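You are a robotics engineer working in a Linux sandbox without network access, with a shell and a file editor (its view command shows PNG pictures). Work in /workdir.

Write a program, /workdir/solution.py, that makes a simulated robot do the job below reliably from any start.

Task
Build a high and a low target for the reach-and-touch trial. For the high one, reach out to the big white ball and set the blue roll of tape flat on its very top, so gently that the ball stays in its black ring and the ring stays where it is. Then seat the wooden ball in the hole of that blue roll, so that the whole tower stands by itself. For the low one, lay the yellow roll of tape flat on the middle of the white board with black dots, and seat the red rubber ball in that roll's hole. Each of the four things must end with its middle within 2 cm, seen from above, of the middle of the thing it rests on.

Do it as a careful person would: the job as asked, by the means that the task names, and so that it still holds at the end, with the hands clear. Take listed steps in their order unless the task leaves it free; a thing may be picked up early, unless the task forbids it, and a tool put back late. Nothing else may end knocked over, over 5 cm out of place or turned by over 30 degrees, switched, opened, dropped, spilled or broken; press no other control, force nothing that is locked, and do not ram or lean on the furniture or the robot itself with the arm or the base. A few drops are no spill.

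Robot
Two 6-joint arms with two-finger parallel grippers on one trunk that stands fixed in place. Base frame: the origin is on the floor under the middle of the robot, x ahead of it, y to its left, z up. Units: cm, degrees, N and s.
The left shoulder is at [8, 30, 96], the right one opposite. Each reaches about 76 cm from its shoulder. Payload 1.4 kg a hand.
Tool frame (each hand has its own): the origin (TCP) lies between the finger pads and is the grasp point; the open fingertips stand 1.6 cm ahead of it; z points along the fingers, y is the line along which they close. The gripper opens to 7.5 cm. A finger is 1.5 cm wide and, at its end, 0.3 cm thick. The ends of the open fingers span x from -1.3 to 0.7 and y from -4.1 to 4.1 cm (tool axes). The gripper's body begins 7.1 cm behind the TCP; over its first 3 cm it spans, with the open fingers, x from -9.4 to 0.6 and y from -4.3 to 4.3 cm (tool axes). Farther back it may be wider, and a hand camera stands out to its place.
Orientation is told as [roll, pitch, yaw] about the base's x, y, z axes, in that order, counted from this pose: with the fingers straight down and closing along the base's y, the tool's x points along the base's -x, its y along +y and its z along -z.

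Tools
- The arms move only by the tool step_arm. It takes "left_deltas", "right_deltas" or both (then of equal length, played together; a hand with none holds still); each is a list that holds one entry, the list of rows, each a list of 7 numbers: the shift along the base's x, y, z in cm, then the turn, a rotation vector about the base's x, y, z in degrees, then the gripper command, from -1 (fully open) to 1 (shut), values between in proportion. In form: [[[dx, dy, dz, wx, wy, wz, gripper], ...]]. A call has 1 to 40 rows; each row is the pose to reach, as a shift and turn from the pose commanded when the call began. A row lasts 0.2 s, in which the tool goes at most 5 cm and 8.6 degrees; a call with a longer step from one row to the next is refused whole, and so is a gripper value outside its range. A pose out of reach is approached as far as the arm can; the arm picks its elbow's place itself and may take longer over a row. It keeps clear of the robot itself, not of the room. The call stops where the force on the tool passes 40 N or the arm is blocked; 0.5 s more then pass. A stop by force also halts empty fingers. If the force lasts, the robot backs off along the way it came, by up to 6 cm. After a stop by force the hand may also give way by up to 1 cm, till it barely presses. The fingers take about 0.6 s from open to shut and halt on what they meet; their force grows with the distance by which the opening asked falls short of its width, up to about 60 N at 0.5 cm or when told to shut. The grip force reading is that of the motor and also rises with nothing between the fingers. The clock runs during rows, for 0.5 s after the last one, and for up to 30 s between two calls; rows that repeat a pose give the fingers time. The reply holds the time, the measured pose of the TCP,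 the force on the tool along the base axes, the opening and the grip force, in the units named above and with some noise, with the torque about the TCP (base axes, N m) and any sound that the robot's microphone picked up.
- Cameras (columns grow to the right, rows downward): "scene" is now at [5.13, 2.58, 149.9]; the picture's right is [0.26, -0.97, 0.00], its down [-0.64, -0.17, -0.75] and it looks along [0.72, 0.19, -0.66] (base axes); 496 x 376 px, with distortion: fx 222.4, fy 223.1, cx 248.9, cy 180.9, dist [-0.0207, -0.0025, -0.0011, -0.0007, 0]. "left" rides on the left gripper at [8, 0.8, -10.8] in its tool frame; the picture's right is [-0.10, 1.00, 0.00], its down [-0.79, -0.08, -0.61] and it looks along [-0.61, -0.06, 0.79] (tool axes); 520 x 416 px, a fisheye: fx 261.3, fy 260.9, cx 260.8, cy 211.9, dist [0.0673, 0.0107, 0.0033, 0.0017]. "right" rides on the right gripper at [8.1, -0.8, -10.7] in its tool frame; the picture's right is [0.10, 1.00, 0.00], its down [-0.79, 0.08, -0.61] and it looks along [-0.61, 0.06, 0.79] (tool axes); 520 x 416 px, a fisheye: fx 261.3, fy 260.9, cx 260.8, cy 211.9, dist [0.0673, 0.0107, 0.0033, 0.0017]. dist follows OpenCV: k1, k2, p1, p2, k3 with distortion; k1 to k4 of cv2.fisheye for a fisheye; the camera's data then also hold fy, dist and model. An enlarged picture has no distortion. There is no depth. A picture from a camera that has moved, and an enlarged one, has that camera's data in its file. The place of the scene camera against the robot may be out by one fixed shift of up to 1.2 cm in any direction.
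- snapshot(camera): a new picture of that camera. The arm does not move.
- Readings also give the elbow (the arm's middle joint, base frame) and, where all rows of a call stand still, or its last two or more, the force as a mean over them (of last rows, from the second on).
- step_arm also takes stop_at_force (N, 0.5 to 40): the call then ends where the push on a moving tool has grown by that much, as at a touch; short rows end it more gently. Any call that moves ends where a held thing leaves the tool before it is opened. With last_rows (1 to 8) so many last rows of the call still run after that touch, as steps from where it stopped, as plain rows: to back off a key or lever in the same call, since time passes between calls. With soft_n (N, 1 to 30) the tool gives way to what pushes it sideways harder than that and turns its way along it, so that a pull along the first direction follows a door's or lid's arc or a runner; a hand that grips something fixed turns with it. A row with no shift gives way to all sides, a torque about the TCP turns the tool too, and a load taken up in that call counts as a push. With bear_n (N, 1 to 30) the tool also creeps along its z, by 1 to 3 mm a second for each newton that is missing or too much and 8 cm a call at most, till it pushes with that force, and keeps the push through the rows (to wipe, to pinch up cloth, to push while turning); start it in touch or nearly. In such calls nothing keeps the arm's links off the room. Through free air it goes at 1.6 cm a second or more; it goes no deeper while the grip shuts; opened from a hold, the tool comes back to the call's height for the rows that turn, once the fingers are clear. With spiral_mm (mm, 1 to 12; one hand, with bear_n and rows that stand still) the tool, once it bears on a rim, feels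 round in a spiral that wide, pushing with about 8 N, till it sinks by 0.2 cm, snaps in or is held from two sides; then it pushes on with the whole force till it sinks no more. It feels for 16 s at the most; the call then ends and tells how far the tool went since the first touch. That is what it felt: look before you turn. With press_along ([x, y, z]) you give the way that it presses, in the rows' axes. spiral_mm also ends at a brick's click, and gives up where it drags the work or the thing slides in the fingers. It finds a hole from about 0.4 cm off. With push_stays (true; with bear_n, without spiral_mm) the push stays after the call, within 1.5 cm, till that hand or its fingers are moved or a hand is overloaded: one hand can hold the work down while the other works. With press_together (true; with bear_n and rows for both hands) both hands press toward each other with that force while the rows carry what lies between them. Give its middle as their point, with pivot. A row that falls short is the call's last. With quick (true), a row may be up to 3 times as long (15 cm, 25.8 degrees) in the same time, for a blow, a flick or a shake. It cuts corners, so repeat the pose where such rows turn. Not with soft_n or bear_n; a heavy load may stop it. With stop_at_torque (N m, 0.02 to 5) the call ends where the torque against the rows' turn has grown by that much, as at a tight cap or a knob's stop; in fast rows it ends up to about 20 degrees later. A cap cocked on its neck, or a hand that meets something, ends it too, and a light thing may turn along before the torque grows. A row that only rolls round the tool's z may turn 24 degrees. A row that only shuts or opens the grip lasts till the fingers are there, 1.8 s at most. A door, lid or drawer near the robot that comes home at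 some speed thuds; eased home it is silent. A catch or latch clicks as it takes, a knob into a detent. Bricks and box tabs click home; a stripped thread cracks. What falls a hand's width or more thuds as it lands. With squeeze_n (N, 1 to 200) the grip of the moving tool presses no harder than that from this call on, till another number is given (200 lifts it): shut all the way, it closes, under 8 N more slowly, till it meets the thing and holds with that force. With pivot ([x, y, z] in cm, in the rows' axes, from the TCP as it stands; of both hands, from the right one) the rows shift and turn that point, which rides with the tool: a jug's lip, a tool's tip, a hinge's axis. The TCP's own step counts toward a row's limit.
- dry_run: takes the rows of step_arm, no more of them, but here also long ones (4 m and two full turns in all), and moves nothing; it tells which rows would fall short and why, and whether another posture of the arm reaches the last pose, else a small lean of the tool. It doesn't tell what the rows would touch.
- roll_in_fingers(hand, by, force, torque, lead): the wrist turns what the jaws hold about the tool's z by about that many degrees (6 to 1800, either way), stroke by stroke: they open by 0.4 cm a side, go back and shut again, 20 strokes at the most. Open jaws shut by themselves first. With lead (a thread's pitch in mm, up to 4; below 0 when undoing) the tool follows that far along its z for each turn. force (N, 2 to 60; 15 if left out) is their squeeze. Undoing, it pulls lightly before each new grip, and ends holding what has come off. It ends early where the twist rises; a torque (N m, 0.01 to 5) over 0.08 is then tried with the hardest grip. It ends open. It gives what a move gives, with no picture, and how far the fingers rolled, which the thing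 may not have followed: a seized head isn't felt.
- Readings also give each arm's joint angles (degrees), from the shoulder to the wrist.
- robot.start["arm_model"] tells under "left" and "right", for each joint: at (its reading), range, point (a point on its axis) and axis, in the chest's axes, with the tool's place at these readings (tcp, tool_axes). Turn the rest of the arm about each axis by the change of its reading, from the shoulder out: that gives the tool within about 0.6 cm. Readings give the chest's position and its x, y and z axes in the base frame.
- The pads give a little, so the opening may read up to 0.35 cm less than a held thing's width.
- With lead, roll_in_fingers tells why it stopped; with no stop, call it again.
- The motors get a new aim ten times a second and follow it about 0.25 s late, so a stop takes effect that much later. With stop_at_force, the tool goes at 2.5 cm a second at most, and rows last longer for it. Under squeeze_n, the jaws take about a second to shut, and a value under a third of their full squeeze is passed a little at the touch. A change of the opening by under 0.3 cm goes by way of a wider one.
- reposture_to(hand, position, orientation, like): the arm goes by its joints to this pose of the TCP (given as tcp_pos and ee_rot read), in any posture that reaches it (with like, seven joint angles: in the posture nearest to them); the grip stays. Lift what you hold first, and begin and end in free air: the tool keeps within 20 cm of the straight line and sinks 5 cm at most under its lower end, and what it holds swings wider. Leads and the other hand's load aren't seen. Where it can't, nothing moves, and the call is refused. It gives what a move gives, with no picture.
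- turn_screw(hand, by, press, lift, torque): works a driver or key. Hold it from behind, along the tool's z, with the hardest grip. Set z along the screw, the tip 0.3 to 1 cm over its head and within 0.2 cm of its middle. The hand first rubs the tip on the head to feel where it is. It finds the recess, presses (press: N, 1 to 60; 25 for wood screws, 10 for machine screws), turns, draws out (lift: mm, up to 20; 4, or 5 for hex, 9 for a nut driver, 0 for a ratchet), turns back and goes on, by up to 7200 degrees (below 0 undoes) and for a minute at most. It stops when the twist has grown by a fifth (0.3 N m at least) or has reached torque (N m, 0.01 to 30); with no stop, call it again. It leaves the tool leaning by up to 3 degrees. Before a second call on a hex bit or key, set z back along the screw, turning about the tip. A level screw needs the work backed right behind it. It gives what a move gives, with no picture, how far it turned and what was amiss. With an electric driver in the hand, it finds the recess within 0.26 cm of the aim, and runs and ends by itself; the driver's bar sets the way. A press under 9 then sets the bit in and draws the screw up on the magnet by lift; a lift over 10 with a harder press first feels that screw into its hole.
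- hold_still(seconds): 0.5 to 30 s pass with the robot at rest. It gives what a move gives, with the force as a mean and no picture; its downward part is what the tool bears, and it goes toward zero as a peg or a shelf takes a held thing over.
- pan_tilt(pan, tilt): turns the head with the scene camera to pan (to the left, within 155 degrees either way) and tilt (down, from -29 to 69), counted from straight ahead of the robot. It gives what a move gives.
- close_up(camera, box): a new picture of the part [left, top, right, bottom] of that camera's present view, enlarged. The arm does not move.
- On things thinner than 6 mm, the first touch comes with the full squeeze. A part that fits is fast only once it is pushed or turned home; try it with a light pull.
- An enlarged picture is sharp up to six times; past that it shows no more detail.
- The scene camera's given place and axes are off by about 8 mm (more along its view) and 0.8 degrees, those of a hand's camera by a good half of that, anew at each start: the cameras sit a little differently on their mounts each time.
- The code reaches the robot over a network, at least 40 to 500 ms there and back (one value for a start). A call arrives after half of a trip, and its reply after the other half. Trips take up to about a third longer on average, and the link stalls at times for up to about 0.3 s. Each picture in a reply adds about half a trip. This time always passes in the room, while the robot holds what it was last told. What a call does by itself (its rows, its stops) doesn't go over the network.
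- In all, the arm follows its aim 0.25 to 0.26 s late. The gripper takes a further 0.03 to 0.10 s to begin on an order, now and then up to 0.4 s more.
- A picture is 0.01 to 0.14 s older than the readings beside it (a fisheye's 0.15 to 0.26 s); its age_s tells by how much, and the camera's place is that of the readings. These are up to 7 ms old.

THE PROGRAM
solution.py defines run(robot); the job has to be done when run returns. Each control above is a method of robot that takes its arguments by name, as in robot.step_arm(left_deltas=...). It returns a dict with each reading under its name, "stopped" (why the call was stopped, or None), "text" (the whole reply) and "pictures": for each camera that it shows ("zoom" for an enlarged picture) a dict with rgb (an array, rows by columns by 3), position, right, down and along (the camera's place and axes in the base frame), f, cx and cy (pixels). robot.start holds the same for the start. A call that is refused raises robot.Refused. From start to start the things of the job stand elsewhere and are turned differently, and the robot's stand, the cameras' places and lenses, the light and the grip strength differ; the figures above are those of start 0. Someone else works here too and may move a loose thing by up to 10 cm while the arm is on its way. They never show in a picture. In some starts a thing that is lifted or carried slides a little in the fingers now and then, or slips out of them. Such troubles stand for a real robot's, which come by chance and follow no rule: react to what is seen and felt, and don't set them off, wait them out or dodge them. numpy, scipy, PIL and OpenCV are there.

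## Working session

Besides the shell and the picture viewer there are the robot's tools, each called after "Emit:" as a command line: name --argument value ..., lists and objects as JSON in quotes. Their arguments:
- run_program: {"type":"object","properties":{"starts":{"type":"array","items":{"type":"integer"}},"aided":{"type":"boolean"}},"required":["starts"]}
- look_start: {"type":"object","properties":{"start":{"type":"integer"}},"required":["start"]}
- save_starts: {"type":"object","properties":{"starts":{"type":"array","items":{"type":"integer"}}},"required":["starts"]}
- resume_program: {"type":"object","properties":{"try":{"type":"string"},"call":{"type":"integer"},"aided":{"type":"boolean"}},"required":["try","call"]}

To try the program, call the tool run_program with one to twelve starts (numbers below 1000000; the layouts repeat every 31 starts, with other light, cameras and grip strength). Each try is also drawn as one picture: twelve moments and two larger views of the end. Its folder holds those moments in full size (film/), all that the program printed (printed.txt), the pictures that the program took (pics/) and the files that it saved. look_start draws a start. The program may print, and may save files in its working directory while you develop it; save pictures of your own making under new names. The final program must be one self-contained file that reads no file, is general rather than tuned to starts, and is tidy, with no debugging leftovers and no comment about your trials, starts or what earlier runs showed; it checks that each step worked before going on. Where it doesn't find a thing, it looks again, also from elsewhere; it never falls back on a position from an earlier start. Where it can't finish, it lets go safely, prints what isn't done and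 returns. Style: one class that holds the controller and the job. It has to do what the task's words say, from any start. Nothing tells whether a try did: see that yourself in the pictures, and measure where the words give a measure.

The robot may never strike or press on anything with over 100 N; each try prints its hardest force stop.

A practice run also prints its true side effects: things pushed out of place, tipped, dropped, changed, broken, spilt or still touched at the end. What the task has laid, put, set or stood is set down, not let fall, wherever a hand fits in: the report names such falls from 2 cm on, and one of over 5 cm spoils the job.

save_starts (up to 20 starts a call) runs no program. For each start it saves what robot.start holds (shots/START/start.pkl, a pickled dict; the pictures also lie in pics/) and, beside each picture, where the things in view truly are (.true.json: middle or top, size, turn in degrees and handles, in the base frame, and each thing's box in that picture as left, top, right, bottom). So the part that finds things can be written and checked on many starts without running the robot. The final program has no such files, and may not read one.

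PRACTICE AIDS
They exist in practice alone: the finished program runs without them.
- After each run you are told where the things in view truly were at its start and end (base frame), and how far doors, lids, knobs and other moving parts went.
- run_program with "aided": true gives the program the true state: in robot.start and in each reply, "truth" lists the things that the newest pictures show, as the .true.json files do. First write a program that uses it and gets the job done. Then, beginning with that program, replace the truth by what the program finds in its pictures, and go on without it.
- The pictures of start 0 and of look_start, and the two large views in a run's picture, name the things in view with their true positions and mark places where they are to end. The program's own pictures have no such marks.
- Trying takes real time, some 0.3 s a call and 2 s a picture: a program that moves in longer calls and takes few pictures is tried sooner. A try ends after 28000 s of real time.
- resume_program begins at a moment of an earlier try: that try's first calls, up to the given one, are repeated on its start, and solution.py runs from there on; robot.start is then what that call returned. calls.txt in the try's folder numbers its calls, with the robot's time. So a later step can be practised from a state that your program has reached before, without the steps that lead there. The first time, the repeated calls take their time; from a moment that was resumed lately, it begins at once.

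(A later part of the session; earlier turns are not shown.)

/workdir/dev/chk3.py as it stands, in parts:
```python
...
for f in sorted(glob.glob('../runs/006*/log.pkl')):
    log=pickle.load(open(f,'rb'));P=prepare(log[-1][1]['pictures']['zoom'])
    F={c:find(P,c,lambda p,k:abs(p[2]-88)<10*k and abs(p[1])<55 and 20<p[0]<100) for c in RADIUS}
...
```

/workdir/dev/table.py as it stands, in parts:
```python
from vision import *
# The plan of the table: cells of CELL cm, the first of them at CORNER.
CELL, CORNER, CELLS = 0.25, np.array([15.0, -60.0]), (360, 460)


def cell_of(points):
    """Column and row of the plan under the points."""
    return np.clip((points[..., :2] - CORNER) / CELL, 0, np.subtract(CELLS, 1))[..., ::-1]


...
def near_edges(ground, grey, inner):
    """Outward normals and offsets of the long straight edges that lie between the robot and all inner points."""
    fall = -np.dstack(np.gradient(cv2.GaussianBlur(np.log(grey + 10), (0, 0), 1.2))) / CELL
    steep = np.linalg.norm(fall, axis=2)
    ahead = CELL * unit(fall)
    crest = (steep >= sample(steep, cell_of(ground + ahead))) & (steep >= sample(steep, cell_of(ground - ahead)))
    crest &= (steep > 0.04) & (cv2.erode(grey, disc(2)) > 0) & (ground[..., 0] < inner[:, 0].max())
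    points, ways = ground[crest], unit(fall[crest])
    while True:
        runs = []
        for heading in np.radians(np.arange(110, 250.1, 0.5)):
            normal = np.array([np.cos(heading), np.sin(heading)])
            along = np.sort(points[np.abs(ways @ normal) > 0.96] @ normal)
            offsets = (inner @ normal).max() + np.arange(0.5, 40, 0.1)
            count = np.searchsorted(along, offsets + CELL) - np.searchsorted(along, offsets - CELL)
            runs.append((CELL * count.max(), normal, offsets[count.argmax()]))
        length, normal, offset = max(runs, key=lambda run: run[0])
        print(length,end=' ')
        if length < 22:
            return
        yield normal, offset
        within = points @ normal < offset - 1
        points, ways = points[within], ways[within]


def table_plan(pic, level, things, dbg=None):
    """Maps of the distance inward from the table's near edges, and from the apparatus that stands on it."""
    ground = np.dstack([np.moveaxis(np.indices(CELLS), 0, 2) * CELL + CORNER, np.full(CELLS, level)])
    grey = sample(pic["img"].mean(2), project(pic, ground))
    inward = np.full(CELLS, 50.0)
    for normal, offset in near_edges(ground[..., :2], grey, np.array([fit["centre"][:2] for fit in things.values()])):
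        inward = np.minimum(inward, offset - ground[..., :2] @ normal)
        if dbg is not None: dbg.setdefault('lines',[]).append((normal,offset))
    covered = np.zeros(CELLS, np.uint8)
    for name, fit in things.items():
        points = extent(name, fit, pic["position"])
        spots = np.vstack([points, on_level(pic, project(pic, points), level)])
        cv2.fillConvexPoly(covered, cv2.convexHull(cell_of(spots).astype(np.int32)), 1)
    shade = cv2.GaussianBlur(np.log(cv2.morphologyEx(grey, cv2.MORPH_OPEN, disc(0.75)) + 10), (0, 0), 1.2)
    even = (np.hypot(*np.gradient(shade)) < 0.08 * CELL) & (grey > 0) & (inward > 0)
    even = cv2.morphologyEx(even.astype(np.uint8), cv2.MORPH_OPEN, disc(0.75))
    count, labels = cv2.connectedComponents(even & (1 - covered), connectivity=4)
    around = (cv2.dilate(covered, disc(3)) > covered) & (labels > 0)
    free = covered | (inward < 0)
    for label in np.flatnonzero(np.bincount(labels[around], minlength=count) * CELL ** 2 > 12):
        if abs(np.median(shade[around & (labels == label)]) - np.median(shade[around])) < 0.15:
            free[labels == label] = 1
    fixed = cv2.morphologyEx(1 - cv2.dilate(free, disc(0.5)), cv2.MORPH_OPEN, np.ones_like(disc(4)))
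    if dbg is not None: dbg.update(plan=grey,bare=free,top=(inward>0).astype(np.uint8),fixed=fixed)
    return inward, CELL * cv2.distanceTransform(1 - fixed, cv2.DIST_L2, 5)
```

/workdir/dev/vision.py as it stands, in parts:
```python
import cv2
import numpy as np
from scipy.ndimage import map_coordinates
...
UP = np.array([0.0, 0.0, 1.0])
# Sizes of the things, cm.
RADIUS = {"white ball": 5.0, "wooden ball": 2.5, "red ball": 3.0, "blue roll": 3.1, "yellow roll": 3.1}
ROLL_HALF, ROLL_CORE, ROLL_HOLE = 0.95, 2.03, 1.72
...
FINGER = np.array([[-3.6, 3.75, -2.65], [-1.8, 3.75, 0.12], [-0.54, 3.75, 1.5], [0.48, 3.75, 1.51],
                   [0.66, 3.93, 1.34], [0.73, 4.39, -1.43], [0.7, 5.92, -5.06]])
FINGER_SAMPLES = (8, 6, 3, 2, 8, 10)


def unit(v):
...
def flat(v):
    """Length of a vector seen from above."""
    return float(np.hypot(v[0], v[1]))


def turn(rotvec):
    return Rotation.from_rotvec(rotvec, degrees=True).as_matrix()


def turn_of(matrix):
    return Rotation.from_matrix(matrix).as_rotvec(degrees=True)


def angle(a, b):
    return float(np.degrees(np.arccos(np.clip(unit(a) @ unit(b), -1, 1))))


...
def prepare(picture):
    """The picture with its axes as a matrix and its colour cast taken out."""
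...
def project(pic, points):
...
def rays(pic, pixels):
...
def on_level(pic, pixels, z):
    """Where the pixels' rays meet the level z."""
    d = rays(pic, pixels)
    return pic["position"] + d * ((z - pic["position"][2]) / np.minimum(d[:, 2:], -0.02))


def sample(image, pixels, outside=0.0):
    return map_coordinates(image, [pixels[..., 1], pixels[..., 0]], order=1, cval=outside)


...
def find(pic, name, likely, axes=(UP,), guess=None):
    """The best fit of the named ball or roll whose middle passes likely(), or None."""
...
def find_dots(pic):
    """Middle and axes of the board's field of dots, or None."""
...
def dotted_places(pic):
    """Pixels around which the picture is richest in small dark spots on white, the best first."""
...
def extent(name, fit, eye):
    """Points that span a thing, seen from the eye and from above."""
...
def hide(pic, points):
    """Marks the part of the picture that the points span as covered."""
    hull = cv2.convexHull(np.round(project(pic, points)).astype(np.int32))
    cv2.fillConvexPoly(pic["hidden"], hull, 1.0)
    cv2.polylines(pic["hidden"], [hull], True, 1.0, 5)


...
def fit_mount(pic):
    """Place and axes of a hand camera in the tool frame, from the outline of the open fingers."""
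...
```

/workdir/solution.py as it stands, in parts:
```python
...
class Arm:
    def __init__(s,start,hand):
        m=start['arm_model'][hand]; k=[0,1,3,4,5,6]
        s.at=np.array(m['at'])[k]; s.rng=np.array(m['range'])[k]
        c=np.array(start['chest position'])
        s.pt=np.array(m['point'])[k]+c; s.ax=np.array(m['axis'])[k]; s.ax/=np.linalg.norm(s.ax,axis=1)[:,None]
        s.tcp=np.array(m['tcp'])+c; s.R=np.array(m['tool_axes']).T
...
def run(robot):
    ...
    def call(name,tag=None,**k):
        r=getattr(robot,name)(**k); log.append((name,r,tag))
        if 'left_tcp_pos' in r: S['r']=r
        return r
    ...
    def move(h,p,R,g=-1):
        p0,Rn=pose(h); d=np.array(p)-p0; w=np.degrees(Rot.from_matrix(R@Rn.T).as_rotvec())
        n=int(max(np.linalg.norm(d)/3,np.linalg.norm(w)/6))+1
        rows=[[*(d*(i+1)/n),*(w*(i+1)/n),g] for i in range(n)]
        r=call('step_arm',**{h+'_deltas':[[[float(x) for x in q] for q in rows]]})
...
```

View /workdir/pics/a.png

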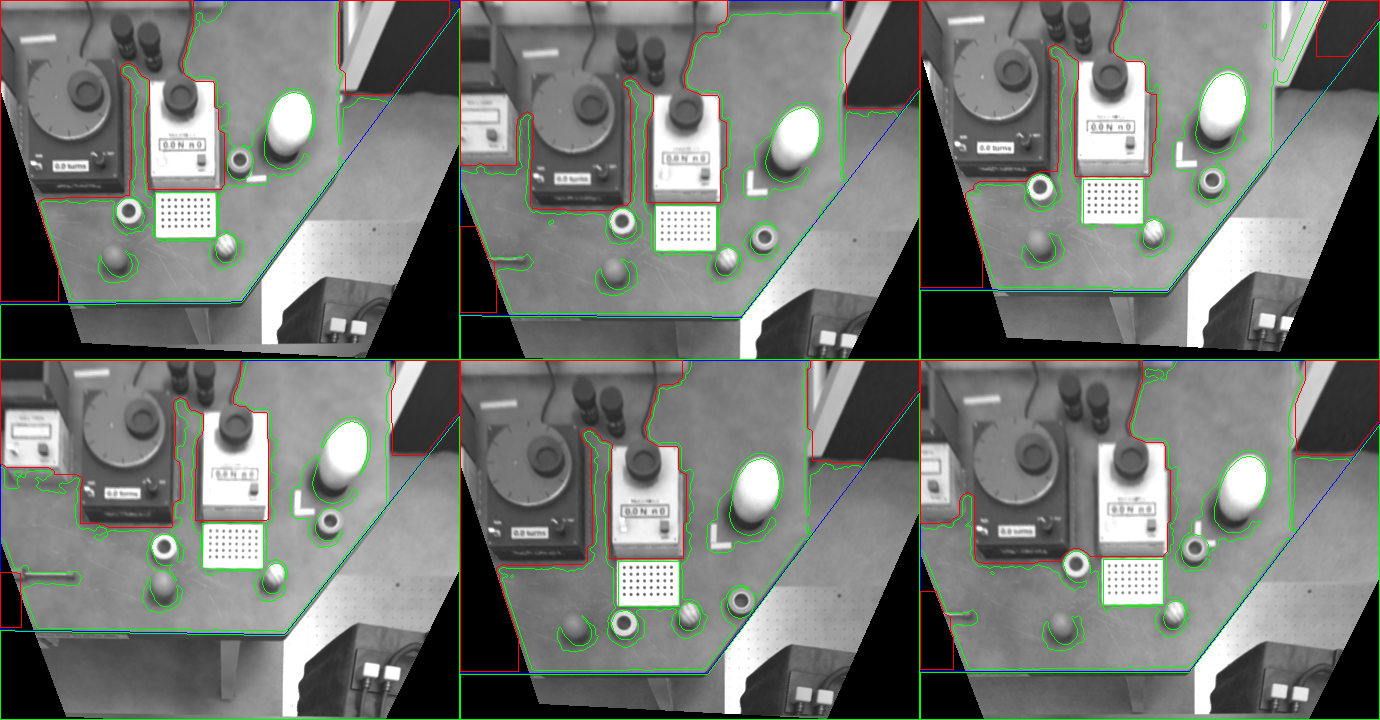

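```bash
cd /workdir/dev && cat > main.py <<'E'


# The arm: its links in cm, the wrist's middle in the tool frame, and for each joint (swing, shoulder,
# elbow's bend, wrist's pitch, yaw and roll) the range used and the lag that friction causes, in degrees.
CRANK, UPPER, FORE, NECK, KINK = 2.0, 26.4, 25.22, 7.4, 13.76
WRIST = np.array([-4.3, 0.0, -16.67])
DOWN = np.diag([-1.0, 1.0, -1.0])
LOW, HIGH = np.array([-100, -80, 18, -86, -80, -114]), np.array([100, 112, 155, 86, 80, 114])
DRAG = np.array([0.15, 0.6, 0.45, 0.35, 0.2, 0.2])

# Spheres (middle in the tool frame, radius) that fill the open fingers, and the rest of the hand.
FINGER_SPHERES = np.array([[x, side * y, z, r] for side in (1, -1) for x, y, z, r in (
    (0, 3.8, 1.1, 0.4), (0.3, 3.9, -0.3, 0.45), (-1.4, 3.9, -0.2, 0.45), (0.2, 4.1, -1.8, 0.55),
    (-2.8, 4.2, -2.4, 0.6), (0, 4.6, -3.5, 0.8), (-4.5, 4.6, -4, 0.9), (-0.2, 5.2, -5.2, 1), (-0.6, 5.5, -7.5, 1.3))])
BODY_SPHERES = np.array([[x, side * y, z, r] for side in (1, -1) for x, y, z, r in (
    (-3.5, 5.2, -5.5, 1), (-6.5, 5.2, -5.6, 1), (-4.3, 5.5, -7.5, 1.3), (-8.2, 5.5, -7.5, 1.3), (-1.3, 2.2, -9, 2),
    (-7.4, 2.2, -9, 2), (-4.3, 1, -13, 3.2), (-4.3, 1, -18, 3.5), (2.5, 0.5, -12, 1.4), (5.5, 0.5, -12, 1.4),
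    (8.5, 0.8, -11.4, 2))])
FINGERTIP, BALL_IN_HAND = np.array([0.6, 0.0, 1.5]), np.array([-0.1, 0.0, 0.3])

# The job in its order: what rests on what, and how far apart their middles then are.
RESTS_ON = {"blue roll": "white ball", "wooden ball": "blue roll", "yellow roll": "board", "red ball": "yellow roll"}
RISE = {"blue roll": 5.65, "wooden ball": 2.76, "yellow roll": 0.95, "red ball": 3.41}
ABOVE_TABLE = {"wooden ball": 2.5, "red ball": 3.0, "blue roll": 0.95, "yellow roll": 0.95, "white ball": 5.2,
               "board": 0.6}
HEAD_VIEWS = ((-3, 52), (18, 48), (-24, 48), (0, 64))
SQUEEZE = 22


def hand_axes(yaw, tilt):
    """The tool's axes with the fingers raised by tilt from straight down, toward the heading yaw."""
    return turn(np.multiply(UP, yaw)) @ turn([0, -tilt, 0]) @ DOWN


TILTS = np.arange(0, 86, 5)
GRIPS = np.array([[hand_axes(yaw, tilt) for tilt in TILTS] for yaw in np.arange(-112.5, 113, 7.5)])


def joints_for(tcp, axes):
    """Joint angles for poses of the tool, counted from the arm's foot."""
    wrist = np.reshape(tcp + axes @ WRIST, (-1, 3))
    swing = np.degrees(np.arctan2(wrist[:, 1], wrist[:, 0]))
    pitch, yaw, roll = Rotation.from_matrix(
        turn(np.outer(-swing, UP)) @ axes.reshape(-1, 3, 3) @ DOWN).as_euler("YXZ").T
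    out, up = np.hypot(wrist[:, 0], wrist[:, 1]) - CRANK + NECK * np.sin(pitch), wrist[:, 2] + NECK * np.cos(pitch)
    bend = np.arccos(np.clip((out ** 2 + up ** 2 - UPPER ** 2 - FORE ** 2) / (2 * UPPER * FORE), -1, 1))
    shoulder = np.arctan2(out, up) - np.arctan2(FORE * np.sin(bend), UPPER + FORE * np.cos(bend))
    rest = np.degrees([shoulder, bend, pitch + np.radians(180 - KINK) - shoulder - bend, yaw, roll])
    return np.c_[swing, rest.T].reshape(*np.shape(tcp)[:-1], 6)


def poses_at(joints):
    """Places and axes of the tool for rows of joint angles."""
    swing, shoulder, bend, pitch, yaw, roll = np.radians(joints).T
    fore = shoulder + bend
    pitch = pitch + fore - np.radians(180 - KINK)
    out = CRANK + UPPER * np.sin(shoulder) + FORE * np.sin(fore) - NECK * np.sin(pitch)
    up = UPPER * np.cos(shoulder) + FORE * np.cos(fore) - NECK * np.cos(pitch)
    axes = turn(np.outer(np.degrees(swing), UP)) @ Rotation.from_euler("YXZ", np.c_[pitch, yaw, roll]).as_matrix() @ DOWN
    return np.c_[out * np.cos(swing), out * np.sin(swing), up] - axes @ WRIST, axes


def grip_point(name, centre, axes):
    """Where the TCP is when it grips the thing: a ball at its middle, a roll with the tips just above its foot."""
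    if "ball" in name:
        return centre - axes @ BALL_IN_HAND
    return centre - 0.5 * np.cross(axes[..., 1], UP) + UP * (0.35 - ROLL_HALF - axes @ FINGERTIP)


def way_in(point, axes):
    """The TCP's stations toward a point: where it looks from, where it hovers, and the point."""
    return point + 5.5 * UP - 4 * np.cross(axes[..., 1], UP), point + 2.8 * UP, point


class TargetBuilder:
    """Stacks the rolls and balls. All places are kept in the frame of the head camera's map of the table."""

    def __init__(self, robot):
        self.robot, self.reading = robot, robot.start
        self.things = {}
        self.levelling, self.level = np.eye(3), None
        self.inward = self.from_apparatus = None
        self.arms = [self.new_arm(side) for side in ("left", "right")]

    def new_arm(self, side):
        """An arm's state. skew and shift take its readings into the map; load is what it holds, in the tool frame."""
        points = self.robot.start["arm_model"][side]["point"]
        arm = SimpleNamespace(side=side, foot=np.add(self.reading["chest position"], [*points[0][:2], points[1][2]]),
                              skew=np.eye(3), shift=np.zeros(3), doubt=np.diag([25.0] * 3 + [4.0] * 3),
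                              play=np.zeros(6), grip=-1.0, held=None, load=None, mount_hit=0.6)
        arm.aim = self.joints(arm)
        tcp, axes = self.pose(arm)
        pic = prepare(self.robot.start["pictures"][side])
        arm.mount = arm.given_mount = dict(position=(pic["position"] - tcp) @ axes, axes=axes.T @ pic["axes"])
        return arm

    # Moving

    def pose(self, arm):
        axes = Rotation.from_euler("xyz", self.reading[arm.side + "_ee_rot"], degrees=True).as_matrix() @ DOWN
        return self.reading[arm.side + "_tcp_pos"] + arm.shift, axes @ arm.skew

    def joints(self, arm, *pose):
        tcp, axes = pose or self.pose(arm)
        return joints_for(tcp - arm.shift - arm.foot, axes @ arm.skew.T)

    def opening(self, arm):
        return self.reading[arm.side + "_grip_width"]

    def send(self, arm, rows, **options):
        """Plays rows, and raises if the arm was stopped or has lost its load."""
        self.reading = self.robot.step_arm(**{arm.side + "_deltas": [rows.tolist()]}, **options)
        stopped = self.reading["stopped"]
        if stopped or "out of reach" in self.reading["text"]:
            arm.aim, arm.play = self.joints(arm), np.zeros(6)
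        if arm.held and self.opening(arm) < 2 * RADIUS[arm.held] - 1.5:
            name, arm.held = arm.held, None
            raise RuntimeError(f"the {name} slipped out of the fingers")
        if stopped:
            raise RuntimeError(f"the {arm.side} arm was stopped: {stopped}")

    def drive(self, arm, path):
        """Follows rows of joint angles, aiming each joint ahead by what its friction holds it back."""
        last = self.joints(arm)
        sag = np.clip(arm.aim - last - arm.play * DRAG, -1.2, 1.2)
        arm.doubt = arm.doubt + np.diag([1.0] * 3 + [0.2] * 3) * min(1, 0.01 + np.abs(path[-1] - last).max() / 40)
        aims = []
        for joints in [*path, path[-1], path[-1]]:
            arm.play, last = np.clip(arm.play + (joints - last) / 0.1, -1, 1), joints
            aims.append(joints + sag + arm.play * DRAG)
        for i in range(0, len(aims), 40):
            tcp, axes = poses_at([arm.aim, *aims[i:i + 40]])
            self.send(arm, np.c_[tcp[1:] - tcp[0], turn_of(axes[1:] @ axes[0].T), np.full(len(tcp) - 1, arm.grip)])
            if "out of reach" not in self.reading["text"]:
                arm.aim = aims[i:i + 40][-1]

    def line(self, arm, poses, pace):
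        """Rows of joint angles from here through the poses, easing in and out, at most pace cm a row."""
        rows = []
        for (p0, r0), (p1, r1) in zip([self.pose(arm), *poses], poses):
            twist = turn_of(r1 @ r0.T)
            count = int(1.6 * max(np.linalg.norm(p1 - p0), np.linalg.norm(twist) / 2) / pace) + 1
            share = (1 - np.cos(np.linspace(0, np.pi, count + 1)[1:, None])) / 2
            rows.append(self.joints(arm, p0 + share * (p1 - p0), turn(share * twist) @ r0))
        return np.clip(np.vstack(rows), LOW, HIGH)

    def reach(self, arm, tcp, axes, slack=0.12):
        """Goes slowly to a near pose and corrects until the readings agree."""
        for _ in range(4):
            self.drive(arm, self.line(arm, [(tcp, axes)], 0.8))
            if np.linalg.norm(self.pose(arm)[0] - tcp) < slack:
                return

    def travel(self, arm, tcp, axes):
        """Goes to a far pose by the lowest way that leaves room around the hand."""
        start, start_axes = self.pose(arm)
        ways = [[(tcp, axes)]]
        for height in np.arange(min(start[2], tcp[2]) + 2, self.level + 26, 2):
            first, second = (np.array([*p[:2], max(p[2], height)]) for p in (start, tcp))
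            ways.append([(first, start_axes), (second, axes), (tcp, axes)])
        paths = [self.line(arm, way, 2 if arm.held else 2.8) for way in ways]

        def cost(path):
            places, turns = poses_at(path)
            room = self.room(places + arm.foot + arm.shift, turns @ arm.skew, {arm.held}, RADIUS.get(arm.held, 0))
            return len(path) + 5 * np.sum(np.maximum(3 - room, 0) ** 2)

        self.drive(arm, min(paths, key=cost))

    def rise(self, arm, height):
        tcp, axes = self.pose(arm)
        self.drive(arm, self.line(arm, [(tcp + height * UP, axes)], 1.2))

    def resting_pose(self, arm):
        """Beside the work, out of the head camera's way, with the hand's camera toward the table."""
        outward = np.sign(arm.foot[1])
        return arm.foot + arm.shift + [26, 16 * outward, 7], hand_axes(-45 * outward, 25) @ arm.skew

    def set_grip(self, arm, values, **options):
        arm.grip = values[-1]
        self.send(arm, np.c_[np.zeros((len(values), 6)), values], **options)

    def release(self, arm):
        arm.held = None
        self.set_grip(arm, [*np.linspace(max(-1, 0.9 - self.opening(arm) / 3.75), -1, 3), -1.0])

    # Seeing

    def spot(self, pic, name, known, within=np.inf):
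        """Finds a thing on the table, near where it is known to be, and marks it as covering what is behind."""
        def likely(centre, slack):
            error = slack * (1 + 0.1 * np.linalg.norm(centre - pic["position"]))
            return (-error < centre[2] - self.level < 22 + error and abs(centre[1]) < 45 + error
                    and (known is None or np.linalg.norm(centre - known["centre"]) < within + error))

        if name == "board":
            return find_dots(pic)
        fit = find(pic, name, likely, *(([known["axis"]], known["centre"]) if known else ()))
        if fit:
            hide(pic, extent(name, fit, pic["position"]))
        return fit

    def head_picture(self, whole=None, middle=None, share=None):
        """The head camera's picture, or that share of the whole one around a pixel, enlarged."""
        if whole is None:
            pic = prepare(self.robot.snapshot(camera="scene")["pictures"]["scene"])
        else:
            size = np.array(whole["hidden"].shape[::-1])
            corner = np.clip(middle - share * size / 2, 0, (1 - share) * size)
            box = [int(round(v)) for v in (*corner, *(corner + share * size))]
            pic = prepare(self.robot.close_up(camera="scene", box=box)["pictures"]["zoom"])
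        return dict(pic, axes=self.levelling @ pic["axes"])

    def head_views(self):
        """For one turn of the head after another: the whole picture, and its middle enlarged."""
        for pan, tilt in HEAD_VIEWS:
            self.reading = self.robot.pan_tilt(pan=pan, tilt=tilt)
            whole = self.head_picture()
            yield whole, self.head_picture(whole, np.array([whole["cx"], whole["cy"]]), 0.62)

    def find_level(self):
        """Takes the table's height and the way up from the board."""
        for whole, wide in self.head_views():
            for lead in self.leads(wide, "board", None):
                board = find_dots(self.head_picture(whole, project(whole, lead), 1 / 6))
                if board:
                    self.levelling = turn(np.degrees(np.cross(board["axis"], UP)))
                    centre = whole["position"] + self.levelling @ (board["centre"] - whole["position"])
                    self.level = centre[2] - ABOVE_TABLE["board"]
                    return
        raise RuntimeError("the board is nowhere to be seen")

    def leads(self, wide, name, known):
        """Points at which a closer look may show the thing."""
        if known:
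            yield known["centre"]
        if name == "board":
            yield from wide["position"] + rays(wide, list(dotted_places(wide)))
        else:
            fit = self.spot(wide, name, None)
            if fit:
                yield fit["centre"]

    def settled(self, pic, name, fit):
        """The fit, slid along the line of sight onto the table if it lies about there."""
        height = self.level + ABOVE_TABLE[name]
        if abs(fit["centre"][2] - height) < 0.45:
            return dict(fit, centre=on_level(pic, project(pic, fit["centre"]), height)[0])
        return fit

    def survey(self):
        """Maps all things anew with the head camera; the hands' cameras look for what it misses."""
        former, self.things = self.things, {}
        for whole, wide in self.head_views():
            for wanted in ABOVE_TABLE:
                leads = self.leads(wide, wanted, former.get(wanted))
                while wanted not in self.things and (lead := next(leads, None)) is not None:
                    pic = self.head_picture(whole, project(whole, lead), 1 / 6)
                    for name in ABOVE_TABLE:
                        fit = self.spot(pic, name, self.things.get(name, former.get(name)))
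                        if fit and name not in self.things and angle(fit["centre"] - pic["position"], pic["axes"][:, 2]) < 5:
                            self.things[name] = self.settled(pic, name, fit)
            if self.inward is None and self.things:
                self.inward, self.from_apparatus = table_plan(wide, self.level, self.things)
            if len(self.things) == len(ABOVE_TABLE):
                return
        for arm in self.arms:
            self.look(arm)

    def look(self, arm, focus=None):
        """Measures the load and the things around with the hand's camera. Tells whether it saw the focus."""
        pic = prepare(self.robot.snapshot(camera=arm.side)["pictures"][arm.side])
        if arm.mount_hit < 0.85 and self.opening(arm) > 7.4:
            position, axes, hit = fit_mount(dict(pic, **arm.given_mount))
            if hit > arm.mount_hit:
                arm.mount, arm.mount_hit = dict(position=position, axes=axes), hit
        if arm.held:
            pic.update(arm.mount)
            arm.load = find(pic, arm.held, lambda centre, slack: np.linalg.norm(centre) < 3 * slack,
                            [arm.load["axis"]], arm.load["centre"]) or arm.load
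            hide(pic, extent(arm.held, arm.load, pic["position"]))
        tcp, axes = self.pose(arm)
        pic.update(position=tcp + axes @ arm.mount["position"], axes=axes @ arm.mount["axes"])
        between = [name for name, fit in self.things.items() if np.linalg.norm(fit["centre"] - tcp) < 2.5]
        seen = {name: self.spot(pic, name, self.things[name], 11) for name in between if name != arm.held}
        finger = np.vstack([FINGER, FINGER_ROOT]) - [0, (7.5 - self.opening(arm)) / 2, 0]
        for side in (1, -1):
            hide(pic, tcp + finger * [1, side, 1] @ axes.T)
        for name in ABOVE_TABLE:
            if name != arm.held and name not in seen:
                seen[name] = self.spot(pic, name, self.things.get(name), 11)
        seen = {name: fit for name, fit in seen.items() if fit}
        strays = self.register(arm, pic, seen)
        new_tcp, new_axes = self.pose(arm)
        swing = new_axes @ axes.T
        for name, fit in seen.items():
            if name == focus or name not in self.things or (name in strays and fit.get("hit", 1) > 0.6):
                moved = {key: swing @ fit[key] for key in ("axis", "margin") if key in fit}
                if "margin" in fit and name in self.things:
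                    moved["margin"] *= np.sign(moved["margin"] @ self.things[name]["margin"])
                self.things[name] = dict(moved, centre=new_tcp + swing @ (fit["centre"] - tcp))
        return focus in seen

    def register(self, arm, pic, seen):
        """Corrects the arm's skew and shift by where it sees the mapped things. Returns those that don't fit."""
        tcp, axes = self.pose(arm)
        sights = []
        for name, fit in seen.items():
            if name in self.things:
                way = fit["centre"] - pic["position"]
                far = np.linalg.norm(way)
                depth = way * far / pic["f"] / RADIUS.get(name, 6) * 0.2 / fit.get("hit", 1) ** 2
                sights.append((name, self.things[name]["centre"] - fit["centre"],
                               np.c_[np.radians(np.cross(np.eye(3), fit["centre"] - tcp)).T, np.eye(3)],
                               (0.15 + 0.004 * far) ** 2 * np.eye(3) + np.outer(depth, depth)))
        if "board" in seen:
            normal = seen["board"]["axis"]
            sights.append((None, UP - normal, np.c_[np.radians(np.cross(np.eye(3), normal)).T, np.zeros((3, 3))],
                           1e-4 * np.eye(3)))

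        def update(chosen):
            sure = np.linalg.inv(arm.doubt) + sum(h.T @ np.linalg.solve(noise, h) for _, _, h, noise in chosen)
            pull = sum((h.T @ np.linalg.solve(noise, miss) for _, miss, h, noise in chosen), np.zeros(6))
            change = np.linalg.solve(sure, pull)
            misfit = sum(miss @ np.linalg.solve(noise, miss) for _, miss, _, noise in chosen) - pull @ change
            return misfit + 20 * (len(sights) - len(chosen)), change, np.linalg.inv(sure), [s[0] for s in chosen]

        _, change, arm.doubt, fitting = min((update(chosen) for n in range(len(sights) + 1)
                                             for chosen in combinations(sights, n)), key=lambda u: u[0])
        arm.skew, arm.shift = arm.skew @ axes.T @ turn(change[:3]) @ axes, arm.shift + change[3:]
        return set(seen) - set(fitting)

    # Planning

    def room(self, tcp, axes, ignored, load=0):
        """Least distance from the hand at these poses to the table, the apparatus and the things."""
        spheres = np.vstack([BODY_SPHERES, FINGER_SPHERES, [0, 0, 0, load]])
        points = tcp[..., None, :] + spheres[:, :3] @ np.swapaxes(axes, -1, -2)
        cells, height = cell_of(points), points[..., 2] - self.level
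        gaps = np.hypot(sample(self.from_apparatus, cells), np.maximum(height - APPARATUS_HEIGHT, 0))
        to_table = np.hypot(np.minimum(sample(self.inward, cells), 0), np.maximum(height, 0))
        gaps = np.where(np.arange(len(spheres)) < len(BODY_SPHERES), np.minimum(gaps, to_table), gaps)
        for name in set(self.things) - {"board", *ignored}:
            way = points - self.things[name]["centre"]
            if "ball" in name:
                gaps = np.minimum(gaps, np.linalg.norm(way, axis=-1) - RADIUS[name])
            else:
                gaps = np.minimum(gaps, np.maximum(np.hypot(way[..., 0], way[..., 1]) - RADIUS[name],
                                                   way[..., 2] - ROLL_HALF))
        return (gaps - spheres[:, 3]).min(-1)

    def effort(self, arm, name, centre):
        """How awkward each of the GRIPS is for taking or leaving the thing there; infinite where it can't be done."""
        stack = {name} | {other for other, fit in self.things.items() if flat(fit["centre"] - centre) < 2.5}
        cost = ((TILTS - 30) / 30) ** 2
        for tcp in way_in(grip_point(name, centre, GRIPS), GRIPS):
            joints = self.joints(arm, tcp, GRIPS)
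            spare, room = np.minimum(joints - LOW, HIGH - joints).min(-1), self.room(tcp, GRIPS, stack)
            cost = (cost + np.where((spare < 2) | (room < 0.3), np.inf, 0) + (np.maximum(22 - spare, 0) / 12) ** 2
                    + np.maximum(2.5 - room, 0) ** 2 + (joints[..., 4] / 70) ** 2 + (joints[..., 5] / 100) ** 2)
        return cost

    def spare_spots(self, name):
        """Free places on the near part of the table, the nearest to the thing first."""
        spots = np.mgrid[20:80:2.0, -50:50:2.0, 0:1].reshape(3, -1).T + UP * (self.level + ABOVE_TABLE[name])
        free = (sample(self.inward, cell_of(spots)) > 5.5) & (sample(self.from_apparatus, cell_of(spots)) > 6)
        free &= spots[:, 0] < max(fit["centre"][0] for fit in self.things.values()) - 8
        for other in set(self.things) - {name}:
            away = np.linalg.norm((spots - self.things[other]["centre"])[:, :2], axis=1)
            free &= away > RADIUS[name] + RADIUS.get(other, 8) + 2.5
        return sorted(spots[free], key=lambda spot: flat(spot - self.things[name]["centre"]))[:50]

    def route(self, name, goal):
        """The arm and grip for a thing, and the spare spot to take it to if it can't go straight to the goal."""
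        def efforts(centre):
            return np.array([self.effort(arm, name, centre) for arm in self.arms])

        def leg(take, leave):
            return take + leave.min(axis=(1, 2) if "ball" in name else 1, keepdims=True)

        here = efforts(self.things[name]["centre"])
        there = np.zeros_like(here) if goal is None else efforts(goal)
        options = [(leg(here, there) + (np.inf if goal is None else 0), None)]
        if options[0][0].min() > 10:
            for spot in self.spare_spots(name):
                between = efforts(spot)
                options.append((leg(here, between) + leg(between, there).min() + 2, spot))
        cost, spot = min(options, key=lambda option: option[0].min())
        if np.isinf(cost.min()):
            raise RuntimeError(f"no hand can move the {name}")
        side, *grip = np.unravel_index(cost.argmin(), cost.shape)
        return self.arms[side], GRIPS[tuple(grip)], spot

    # The job

    def seat(self, name):
        """Where the thing's middle belongs; the board's own middle lies a little off that of its dots."""
        base = self.things[RESTS_ON[name]]
        return base["centre"] + RISE[name] * base["axis"] + 0.5 * base.get("margin", 0)

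    def rests(self, name, slack):
        if not {name, RESTS_ON[name]} <= set(self.things):
            return False
        off = self.things[name]["centre"] - self.seat(name)
        return flat(off) < slack and abs(off[2]) < 0.9 and angle(self.things[name]["axis"], UP) < 20

    def home_in(self, arm, focus, target, axes, stages):
        """Brings the TCP down by stages of height and slack onto target(), which each picture corrects."""
        planned = target()
        outlook = way_in(planned, axes)[0]
        self.travel(arm, outlook, axes)
        if not self.look(arm, focus) and focus:
            self.travel(arm, 2 * outlook - planned, axes)
            if not self.look(arm, focus):
                raise RuntimeError(f"the {focus} is not where it was")
            self.travel(arm, outlook, axes)
        for height, slack in stages:
            for _ in range(4):
                if np.linalg.norm(target() - planned) > 2:
                    return False
                self.reach(arm, target() + height * UP, axes, 0.6 * slack)
                self.look(arm, focus)
                off = np.linalg.norm(target() + height * UP - self.pose(arm)[0])
                if off < slack:
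                    break
            if off > 2.5 * slack:
                raise RuntimeError(f"the {arm.side} hand stays {off:.1f} cm off its aim")
        return True

    def back_out(self, arm):
        tcp, axes = self.pose(arm)
        self.drive(arm, self.line(arm, [(station, axes) for station in way_in(tcp, axes)[1::-1]], 0.9))

    def pick(self, arm, name, axes):
        """Grips and lifts the thing. Returns False if it turns out to lie elsewhere."""
        if not self.home_in(arm, name, lambda: grip_point(name, self.things[name]["centre"], axes), axes,
                            ((2.8, 0.35), (0, 0.3))):
            return False
        tcp, axes = self.pose(arm)
        self.set_grip(arm, [1.0] * 4, squeeze_n=SQUEEZE)
        if abs(self.opening(arm) - 2 * RADIUS[name] + 0.25) > 0.6:
            self.release(arm)
            raise RuntimeError(f"the fingers missed the {name}")
        arm.held, arm.load = name, dict(centre=(self.things[name]["centre"] - tcp) @ axes * [1, 0, 1], axis=UP @ axes)
        self.back_out(arm)
        self.look(arm)
        return True

    def place(self, arm, spot=None):
        """Sets the load on its seat, or on a spot of the table, and lets go."""
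        name = arm.held

        def goal():
            return self.seat(name) if spot is None else spot

        for _ in range(4):
            cost = self.effort(arm, name, goal())
            if "roll" in name:
                lean = np.abs(TILTS - np.degrees(np.arctan2(*-arm.load["axis"][::2])))
                cost = cost + np.where(lean > 12, np.inf, (lean / 2.5) ** 2)
            if np.isinf(cost.min()):
                break
            axes = GRIPS[np.unravel_index(cost.argmin(), cost.shape)]
            if self.home_in(arm, RESTS_ON[name] if spot is None else None, lambda: goal() - axes @ arm.load["centre"],
                            axes, ((2.5, 0.5), (0.8, 0.25), (0, 0.25))):
                self.things[name] = dict(centre=goal(), axis=UP)
                self.release(arm)
                self.back_out(arm)
                return
        raise RuntimeError(f"the {name} can't be set down there as it is held")

    def transfer(self, name, to_seat):
        """Takes a thing toward its seat, or out of the way."""
        for _ in range(3):
            arm, axes, spot = self.route(name, self.seat(name) if to_seat else None)
            self.clear_hands(but=arm)
            if self.pick(arm, name, axes):
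                self.place(arm, spot)
                return

    def clear_hands(self, but=None):
        """Puts down what is still held and takes the hands to their resting poses."""
        for arm in self.arms:
            tcp, axes = self.resting_pose(arm)
            if arm is but or np.linalg.norm(self.pose(arm)[0] - tcp) < 4:
                continue
            if arm.held:
                self.place(arm, self.things[arm.held]["centre"])
            self.rise(arm, 2)
            arm.grip = -1.0
            self.travel(arm, tcp, axes)

    def undone(self):
        return [name for name in RESTS_ON if not self.rests(name, 1.6)]

    def next_move(self, tries):
        """The first thing in the job's order that has to move, and whether to its seat; None when nothing is left."""
        for roll, ball in (("blue roll", "wooden ball"), ("yellow roll", "red ball")):
            loaded = self.rests(ball, 1.6)
            if not self.rests(roll, 1.6 if loaded or tries[roll] > 3 else 0.9):
                if {roll, RESTS_ON[roll]} <= set(self.things) and max(tries[roll], tries[ball]) < 8:
                    return (ball, False) if loaded else (roll, True)
            elif not loaded and ball in self.things and tries[ball] < 8:
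                return ball, True
        return None

    def build(self):
        for arm in self.arms:
            tcp, _ = self.pose(arm)
            self.drive(arm, self.line(arm, [(tcp + 12 * UP, hand_axes(0, 10)), self.resting_pose(arm)], 2.8))
        self.find_level()
        self.survey()
        for arm in self.arms:
            self.look(arm)
        tries = dict.fromkeys(RESTS_ON, 0)
        while move := self.next_move(tries):
            tries[move[0]] += 1
            try:
                self.transfer(*move)
            except RuntimeError as trouble:
                print(f"Trying again: {trouble}.")
            self.clear_hands()
            self.survey()
        for name in self.undone():
            print(f"Not done: the {name} does not rest on the {RESTS_ON[name]}.")


def run(robot):
    TargetBuilder(robot).build()
E
python3 - <<'E'
v=open('vision.py').read();t=open('table.py').read();m=open('main.py').read()
v=v.replace("import cv2\n",'"""Builds the high and the low target of the reach-and-touch trial."""\nfrom itertools import combinations\nfrom types import SimpleNamespace\n\nimport cv2\n',1)
v=v.replace("FINGER_SAMPLES = (8, 6, 3, 2, 8, 10)\n","FINGER_SAMPLES = (8, 6, 3, 2, 8, 10)\nFINGER_ROOT = np.array([[-9.4, 3.75, -7.1], [0.65, 3.75, -7.1], [0.65, 6.7, -7.1]])\n")
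t=t.replace("from vision import *\n","\n\n").replace("        print(length,end=' ')\n","").replace(", dbg=None","")
t=t.replace("(360, 460)\n","(360, 460)\nAPPARATUS_HEIGHT = 7.5\n")
t=''.join(l for l in t.splitlines(True) if 'dbg' not in l)
open('prog.py','w').write(v+t+m)
E
mkdir -p old && mv main.py old/
cat > tail.py <<'E'


# ---- practice only
import pickle, traceback, time
def run(robot):
    np.set_printoptions(precision=2, suppress=True, linewidth=250)
    L = open('log.txt', 'w'); calls = []; S = dict(n=0, truth={}, t=0)
    def say(*a): print(f"[{S['n']} {S['t']:.0f}s]", *a, file=L, flush=True)
    def note(r):
        T = {}
        for t in r.get('truth') or []:
            n, c = t['name'], np.array(t.get('centre', t.get('top', [0, 0, 0])), float)
            if n == 'insulating tape': n = 'blue roll' if c[1] < S.get('by', 0) - 6 else 'yellow roll'
            if n == 'dot calibration board': n = 'board'; S.setdefault('by', c[1]); c = c + [.5, 0, .3]
            if n in ABOVE_TABLE: T[n] = c
        for n, c in T.items():
            o = S['truth'].get(n)
            if o is not None and np.linalg.norm(o - c) > 0.09: say('   TRUE', n, c, 'moved', c - o)
            S['truth'][n] = c
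    class Proxy:
        start = robot.start; Refused = robot.Refused
        def __getattr__(s, name):
            def f(**k):
                r = getattr(robot, name)(**k); S['n'] += 1; S['t'] = r.get('t', S['t'])
                calls.append((name, k, {a: b for a, b in r.items() if a != 'pictures'})); note(r)
                extra = {a: b for a, b in r.items() if a not in robot.start and a not in ('pictures', 'truth') and 'mean' not in a}
                if r.get('stopped') or (extra and name == 'step_arm'): say('   REPLY', r.get('stopped'), extra)
                return r
            return f
    note(robot.start); note(robot.start)
    class B(TargetBuilder):
        def survey(s):
            super().survey()
            say('SURVEY level %.2f' % s.level, 'missing', set(ABOVE_TABLE) - set(s.things))
            o = s.things['board']['centre'] - S['truth']['board'] if 'board' in S['truth'] and 'board' in s.things else None
            for n, f in s.things.items():
                say('   ', n, f['centre'], 'ax', f['axis'][:2], 'hit %.2f' % f.get('hit', 1), f.get('margin', ''),
                    ('err', f['centre'] - o - S['truth'][n]) if o is not None and n in S['truth'] else '',
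                    ('seat off', f['centre'] - s.seat(n)) if n in RESTS_ON and s.rests(n, 3) else '')
        def register(s, arm, pic, seen):
            t0, a0 = s.pose(arm); r = super().register(arm, pic, seen); t1, a1 = s.pose(arm)
            say('  look', arm.side, 'tcp', t1, 'skew', turn_of(arm.skew), 'shift', arm.shift, 'mh %.2f' % arm.mount_hit, 'w', s.opening(arm), 'STRAY %s' % r if r else '',
                'load %s tilt %.1f side %.1f hit %.2f' % (arm.load['centre'], np.degrees(np.arctan2(*-arm.load['axis'][::2])), np.degrees(arm.load['axis'][1]), arm.load.get('hit', 0)) if arm.held else '')
            say('       ', ' '.join(f"{n[:2]}{t1 + a1 @ a0.T @ (f['centre'] - t0) - s.things[n]['centre']}{f.get('hit', 1):.2f}" for n, f in seen.items() if n in s.things))
            return r
        def reach(s, arm, tcp, axes, *a):
            n = S['n']; super().reach(arm, tcp, axes, *a)
            say('  reach', tcp, 'err', s.pose(arm)[0] - tcp, turn_of(s.pose(arm)[1] @ axes.T), 'calls', S['n'] - n)
        def route(s, name, goal):
            t = time.process_time(); arm, axes, spot = super().route(name, goal)
            say('ROUTE', name, arm.side, yt(axes), 'spot', spot, 'cpu %.1f' % (time.process_time() - t)); return arm, axes, spot
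        def home_in(s, arm, focus, target, axes, *a):
            say('HOME', arm.held, '->', focus, yt(axes), target(), 'q', s.joints(arm, target(), axes), 'room %.1f' % s.room(target(), axes, {arm.held, focus, 'white ball' if focus == 'blue roll' and arm.held else None}))
            r = super().home_in(arm, focus, target, axes, *a); say('HOMED', r, target() - s.pose(arm)[0]); return r
        def set_grip(s, arm, *a, **k):
            super().set_grip(arm, *a, **k); say('GRIP', s.opening(arm), s.reading[arm.side + '_finger_force'], s.pose(arm)[0])
        def transfer(s, *a):
            try: super().transfer(*a)
            except Exception as e: say('TROUBLE', e); raise
    def yt(R): return 'yaw %.0f tilt %.0f' % (np.degrees(np.arctan2(-R[0, 1], R[1, 1])), np.degrees(np.arccos(-R[2, 2])))
    try: B(Proxy()).build()
    except Exception: say(traceback.format_exc()); print(traceback.format_exc()[-600:])
    say('END cpu %.0f' % time.process_time())
    pickle.dump(calls, open('calls.pkl', 'wb'))
E
cat > mk.sh <<'E'
cd /workdir/dev; cat prog.py tail.py > ../solution.py; python3 -c "import sys;sys.path.insert(0,'..');import solution"
E
sh mk.sh; python3 --version; python3 - <<'E'
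from prog import *
import pickle
np.set_printoptions(precision=2,suppress=True)
log=pickle.load(open('../runs/005_start4/log.pkl','rb'))
for n,r,t in log[::20]:
    if 'right_tcp_pos' in r:
      for h,s in(('right',-1),('left',1)):
        R=Rotation.from_euler('xyz',r[h+'_ee_rot'],degrees=True).as_matrix()@DOWN;p=r[h+'_tcp_pos']-np.array([6,30*s,96])
        q=joints_for(p,R);P,A=poses_at([q]);print(q,r[h+'_joint angles'],np.abs(P[0]-p).max().round(4),np.abs(A[0]-R).max().round(4))
for s in(1,-1):print(joints_for(np.array([26,16*s,7.]),hand_axes(-45*s,25)))
E
```

```text
Python 3.13.15
[ 0.26 26.6  79.77 59.87 -0.3   0.34] [0.3, 26.8, 0.0, 93.3, 59.9, 90.3, -0.3] 0.0 0.0
[-0.32 26.18 78.75 62.01 -0.4  -0.18] [0.3, 26.3, 0.0, 92.3, 62.0, 89.6, -0.2] 0.0 0.0
[ 7.77 31.75 55.41 43.4   4.33  6.28] [7.8, 31.9, 0.0, 68.9, 43.4, 85.7, -6.3] 0.0 0.0
[ 3.36  7.97 69.17 69.52 -0.99 -3.07] [-3.3, 8.2, 0.0, 82.6, 69.6, 89.1, -3.0] 0.0 0.0
[-9.57 16.96 90.51  2.61 49.62 25.5 ] [-9.5, 17.0, 0.0, 104.1, 2.7, 40.5, -25.4] 0.0 0.0
[ 3.4   7.87 69.09 69.6  -1.01 -3.11] [-3.4, 8.1, 0.0, 82.6, 69.6, 89.0, -3.1] 0.0 0.0
[ 0.31 46.7  45.45  2.13  7.59  3.14] [0.3, 47.0, 0.0, 58.6, 2.5, 82.3, -3.2] 0.0 0.0
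[ 3.42  7.77 69.15 69.54 -1.02 -3.13] [-3.4, 8.0, 0.0, 82.6, 69.6, 89.0, -3.1] 0.0 0.0
[ 0.74 46.44 44.73  2.9   6.94  2.64] [0.8, 46.6, 0.0, 57.9, 3.2, 83.0, -2.6] 0.0 0.0
[ 3.45  7.76 69.12 69.59 -1.   -3.06] [-3.4, 8.0, 0.0, 82.6, 69.6, 89.0, -3.1] 0.0 0.0
[-16.1    6.43  87.01  23.84  12.34  10.62] [-16.1, 6.6, 0.0, 100.4, 24.0, 77.6, -10.6] 0.0 0.0
[-21.63  42.    36.01  58.85   0.95   1.5 ] [21.6, 42.3, 0.0, 49.2, 59.1, 91.0, 1.5] 0.0 0.0
[-16.15   6.38  87.02  23.99  12.36  10.68] [-16.1, 6.6, 0.0, 100.5, 24.0, 77.7, -10.6] 0.0 0.0
[-30.07  50.33  24.91  50.2   -0.58  -0.32] [30.1, 50.9, 0.0, 37.5, 50.8, 89.4, -0.4] 0.0 0.0
[ 37.47   6.08  72.34  84.32 -24.77 -81.71]
[-37.47   6.08  72.34  84.32  24.77  81.71]
```

```bash
cd /workdir/dev && sed -i 's/\[26, 16 \* outward, 7\], hand_axes(-45 \* outward, 25)/[29, 14 * outward, 7], hand_axes(-35 * outward, 45)/' prog.py && sh mk.sh && python3 -c "
from prog import *
print(joints_for(np.array([29,14,7.]),hand_axes(-35,45)))"
```

```text
[ 41.05404504   0.30005236  83.7314641   68.65823297 -43.33507449
 -70.64941503]
```

Emit:
run_program --starts '[0]' --aided true

```text
start 0: the program ran to its end; ended at 362 s after 759 calls; force stops 0; side effects: none; picture: runs/007_start0/film.png
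truly, at the start (base frame, cm): insulating tape middle [54.4, -17.6, 85.9], turned -99.0 degrees; white ball middle [71.0, -22.0, 90.2], turned -90.0 degrees; wooden ball middle [45.0, -7.0, 87.5], turned -90.0 degrees; insulating tape middle [53.2, 15.9, 85.9], turned -22.0 degrees; dot calibration board middle [54.0, 3.0, 85.3], turned -90.0 degrees; red ball middle [42.0, 20.0, 88.0], turned -90.0 degrees; speed dial middle [62.8, 22.0, 91.0], turned to -50.0 degrees (shut -50.0, open 50.0); touch probe middle [46.0, 53.9, 86.0], turned -90.0 degrees; touch meter switch middle [63.3, 7.8, 91.0], turned to 25.0 degrees (shut -25.0, open 25.0); rubber ball ring middle [71.0, -22.0, 85.7], turned -90.0 degrees; zero button middle [62.9, -1.5, 90.9], slid to -0.0 (shut 0.0, open 0.4); turntable platter middle [77.5, 28.2, 90.6], turned to 0.0 degrees (shut 0.0, open 360.0); reset button middle [73.0, 48.5, 89.9], slid to -0.0 (shut 0.0, open 0.4); roll timer switch middle [72.3, 55.5, 90.0], turned to -25.0 degrees (shut -25.0, open 25.0)
truly, at the end (base frame, cm): insulating tape middle [71.1, -22.1, 95.9], turned -125.0 degrees; white ball middle [71.0, -22.0, 90.2], turned -90.0 degrees; wooden ball middle [45.0, -7.0, 87.5], turned -90.0 degrees; insulating tape middle [53.2, 15.9, 85.9], turned -22.0 degrees; dot calibration board middle [54.0, 3.0, 85.3], turned -90.0 degrees; red ball middle [42.0, 20.0, 88.0], turned -90.0 degrees; touch probe middle [46.0, 53.9, 86.0], turned -90.0 degrees; turntable switch middle [62.2, 37.0, 90.5], turned to -25.0 degrees (shut -25.0, open 25.0); speed dial middle [62.8, 22.0, 91.0], turned to -50.0 degrees (shut -50.0, open 50.0); reset button middle [73.0, 48.5, 89.9], slid to -0.0 (shut 0.0, open 0.4); roll timer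 switch middle [72.3, 55.5, 90.0], turned to -25.0 degrees (shut -25.0, open 25.0)
truly, parts that move: speed dial turns from -50 (shut) to 50 (open) degrees: -50 at the start, -50 to -50 on the way, -50 at the end; touch meter switch turns from -25 (shut) to 25 (open) degrees: 25 at the start, 25 to 25 on the way, 25 at the end; zero button slides from 0 (shut) to 4 (open) mm: -0 at the start, -0 to -0 on the way, -0 at the end; turntable platter turns from 0 (shut) to 360 (open) degrees: 0 at the start, 0 to 0 on the way, 0 at the end; reset button slides from 0 (shut) to 4 (open) mm: -0 at the start, -0 to -0 on the way, -0 at the end; roll timer switch turns from -25 (shut) to 25 (open) degrees: -25 at the start, -25 to -25 on the way, -25 at the end; turntable switch turns from -25 (shut) to 25 (open) degrees: -25 at the start, -25 to -25 on the way, -25 at the end; touch meter cup slides from -1 (shut) to 6 (open) mm: 0 at the start, 0 to 0 on the way, 0 at the end
Trying again: no hand can move the blue roll.
Trying again: no hand can move the blue roll.
Trying again: no hand can move the blue roll.
Trying again: no hand can move the blue roll.
Trying again: no hand can move the blue roll.
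Trying again: no hand can move the blue roll.
Trying again: no hand can move the yellow roll.
Trying again: no hand can move the yellow roll.
Trying again: no hand can move the yellow roll.
Trying again: no hand can move the yellow roll.
Trying again: no hand can move the yellow roll.
Trying again: no hand can move the yellow roll.
Trying again: no hand can move the yellow roll.
Trying again: no hand can move the yellow roll.
Not done: the blue roll does not rest on the white ball.
Not done: the wooden ball does not rest on the blue roll.
Not done: the yellow roll does not rest on the board.
Not done: the red ball does not rest on the yellow roll.
```

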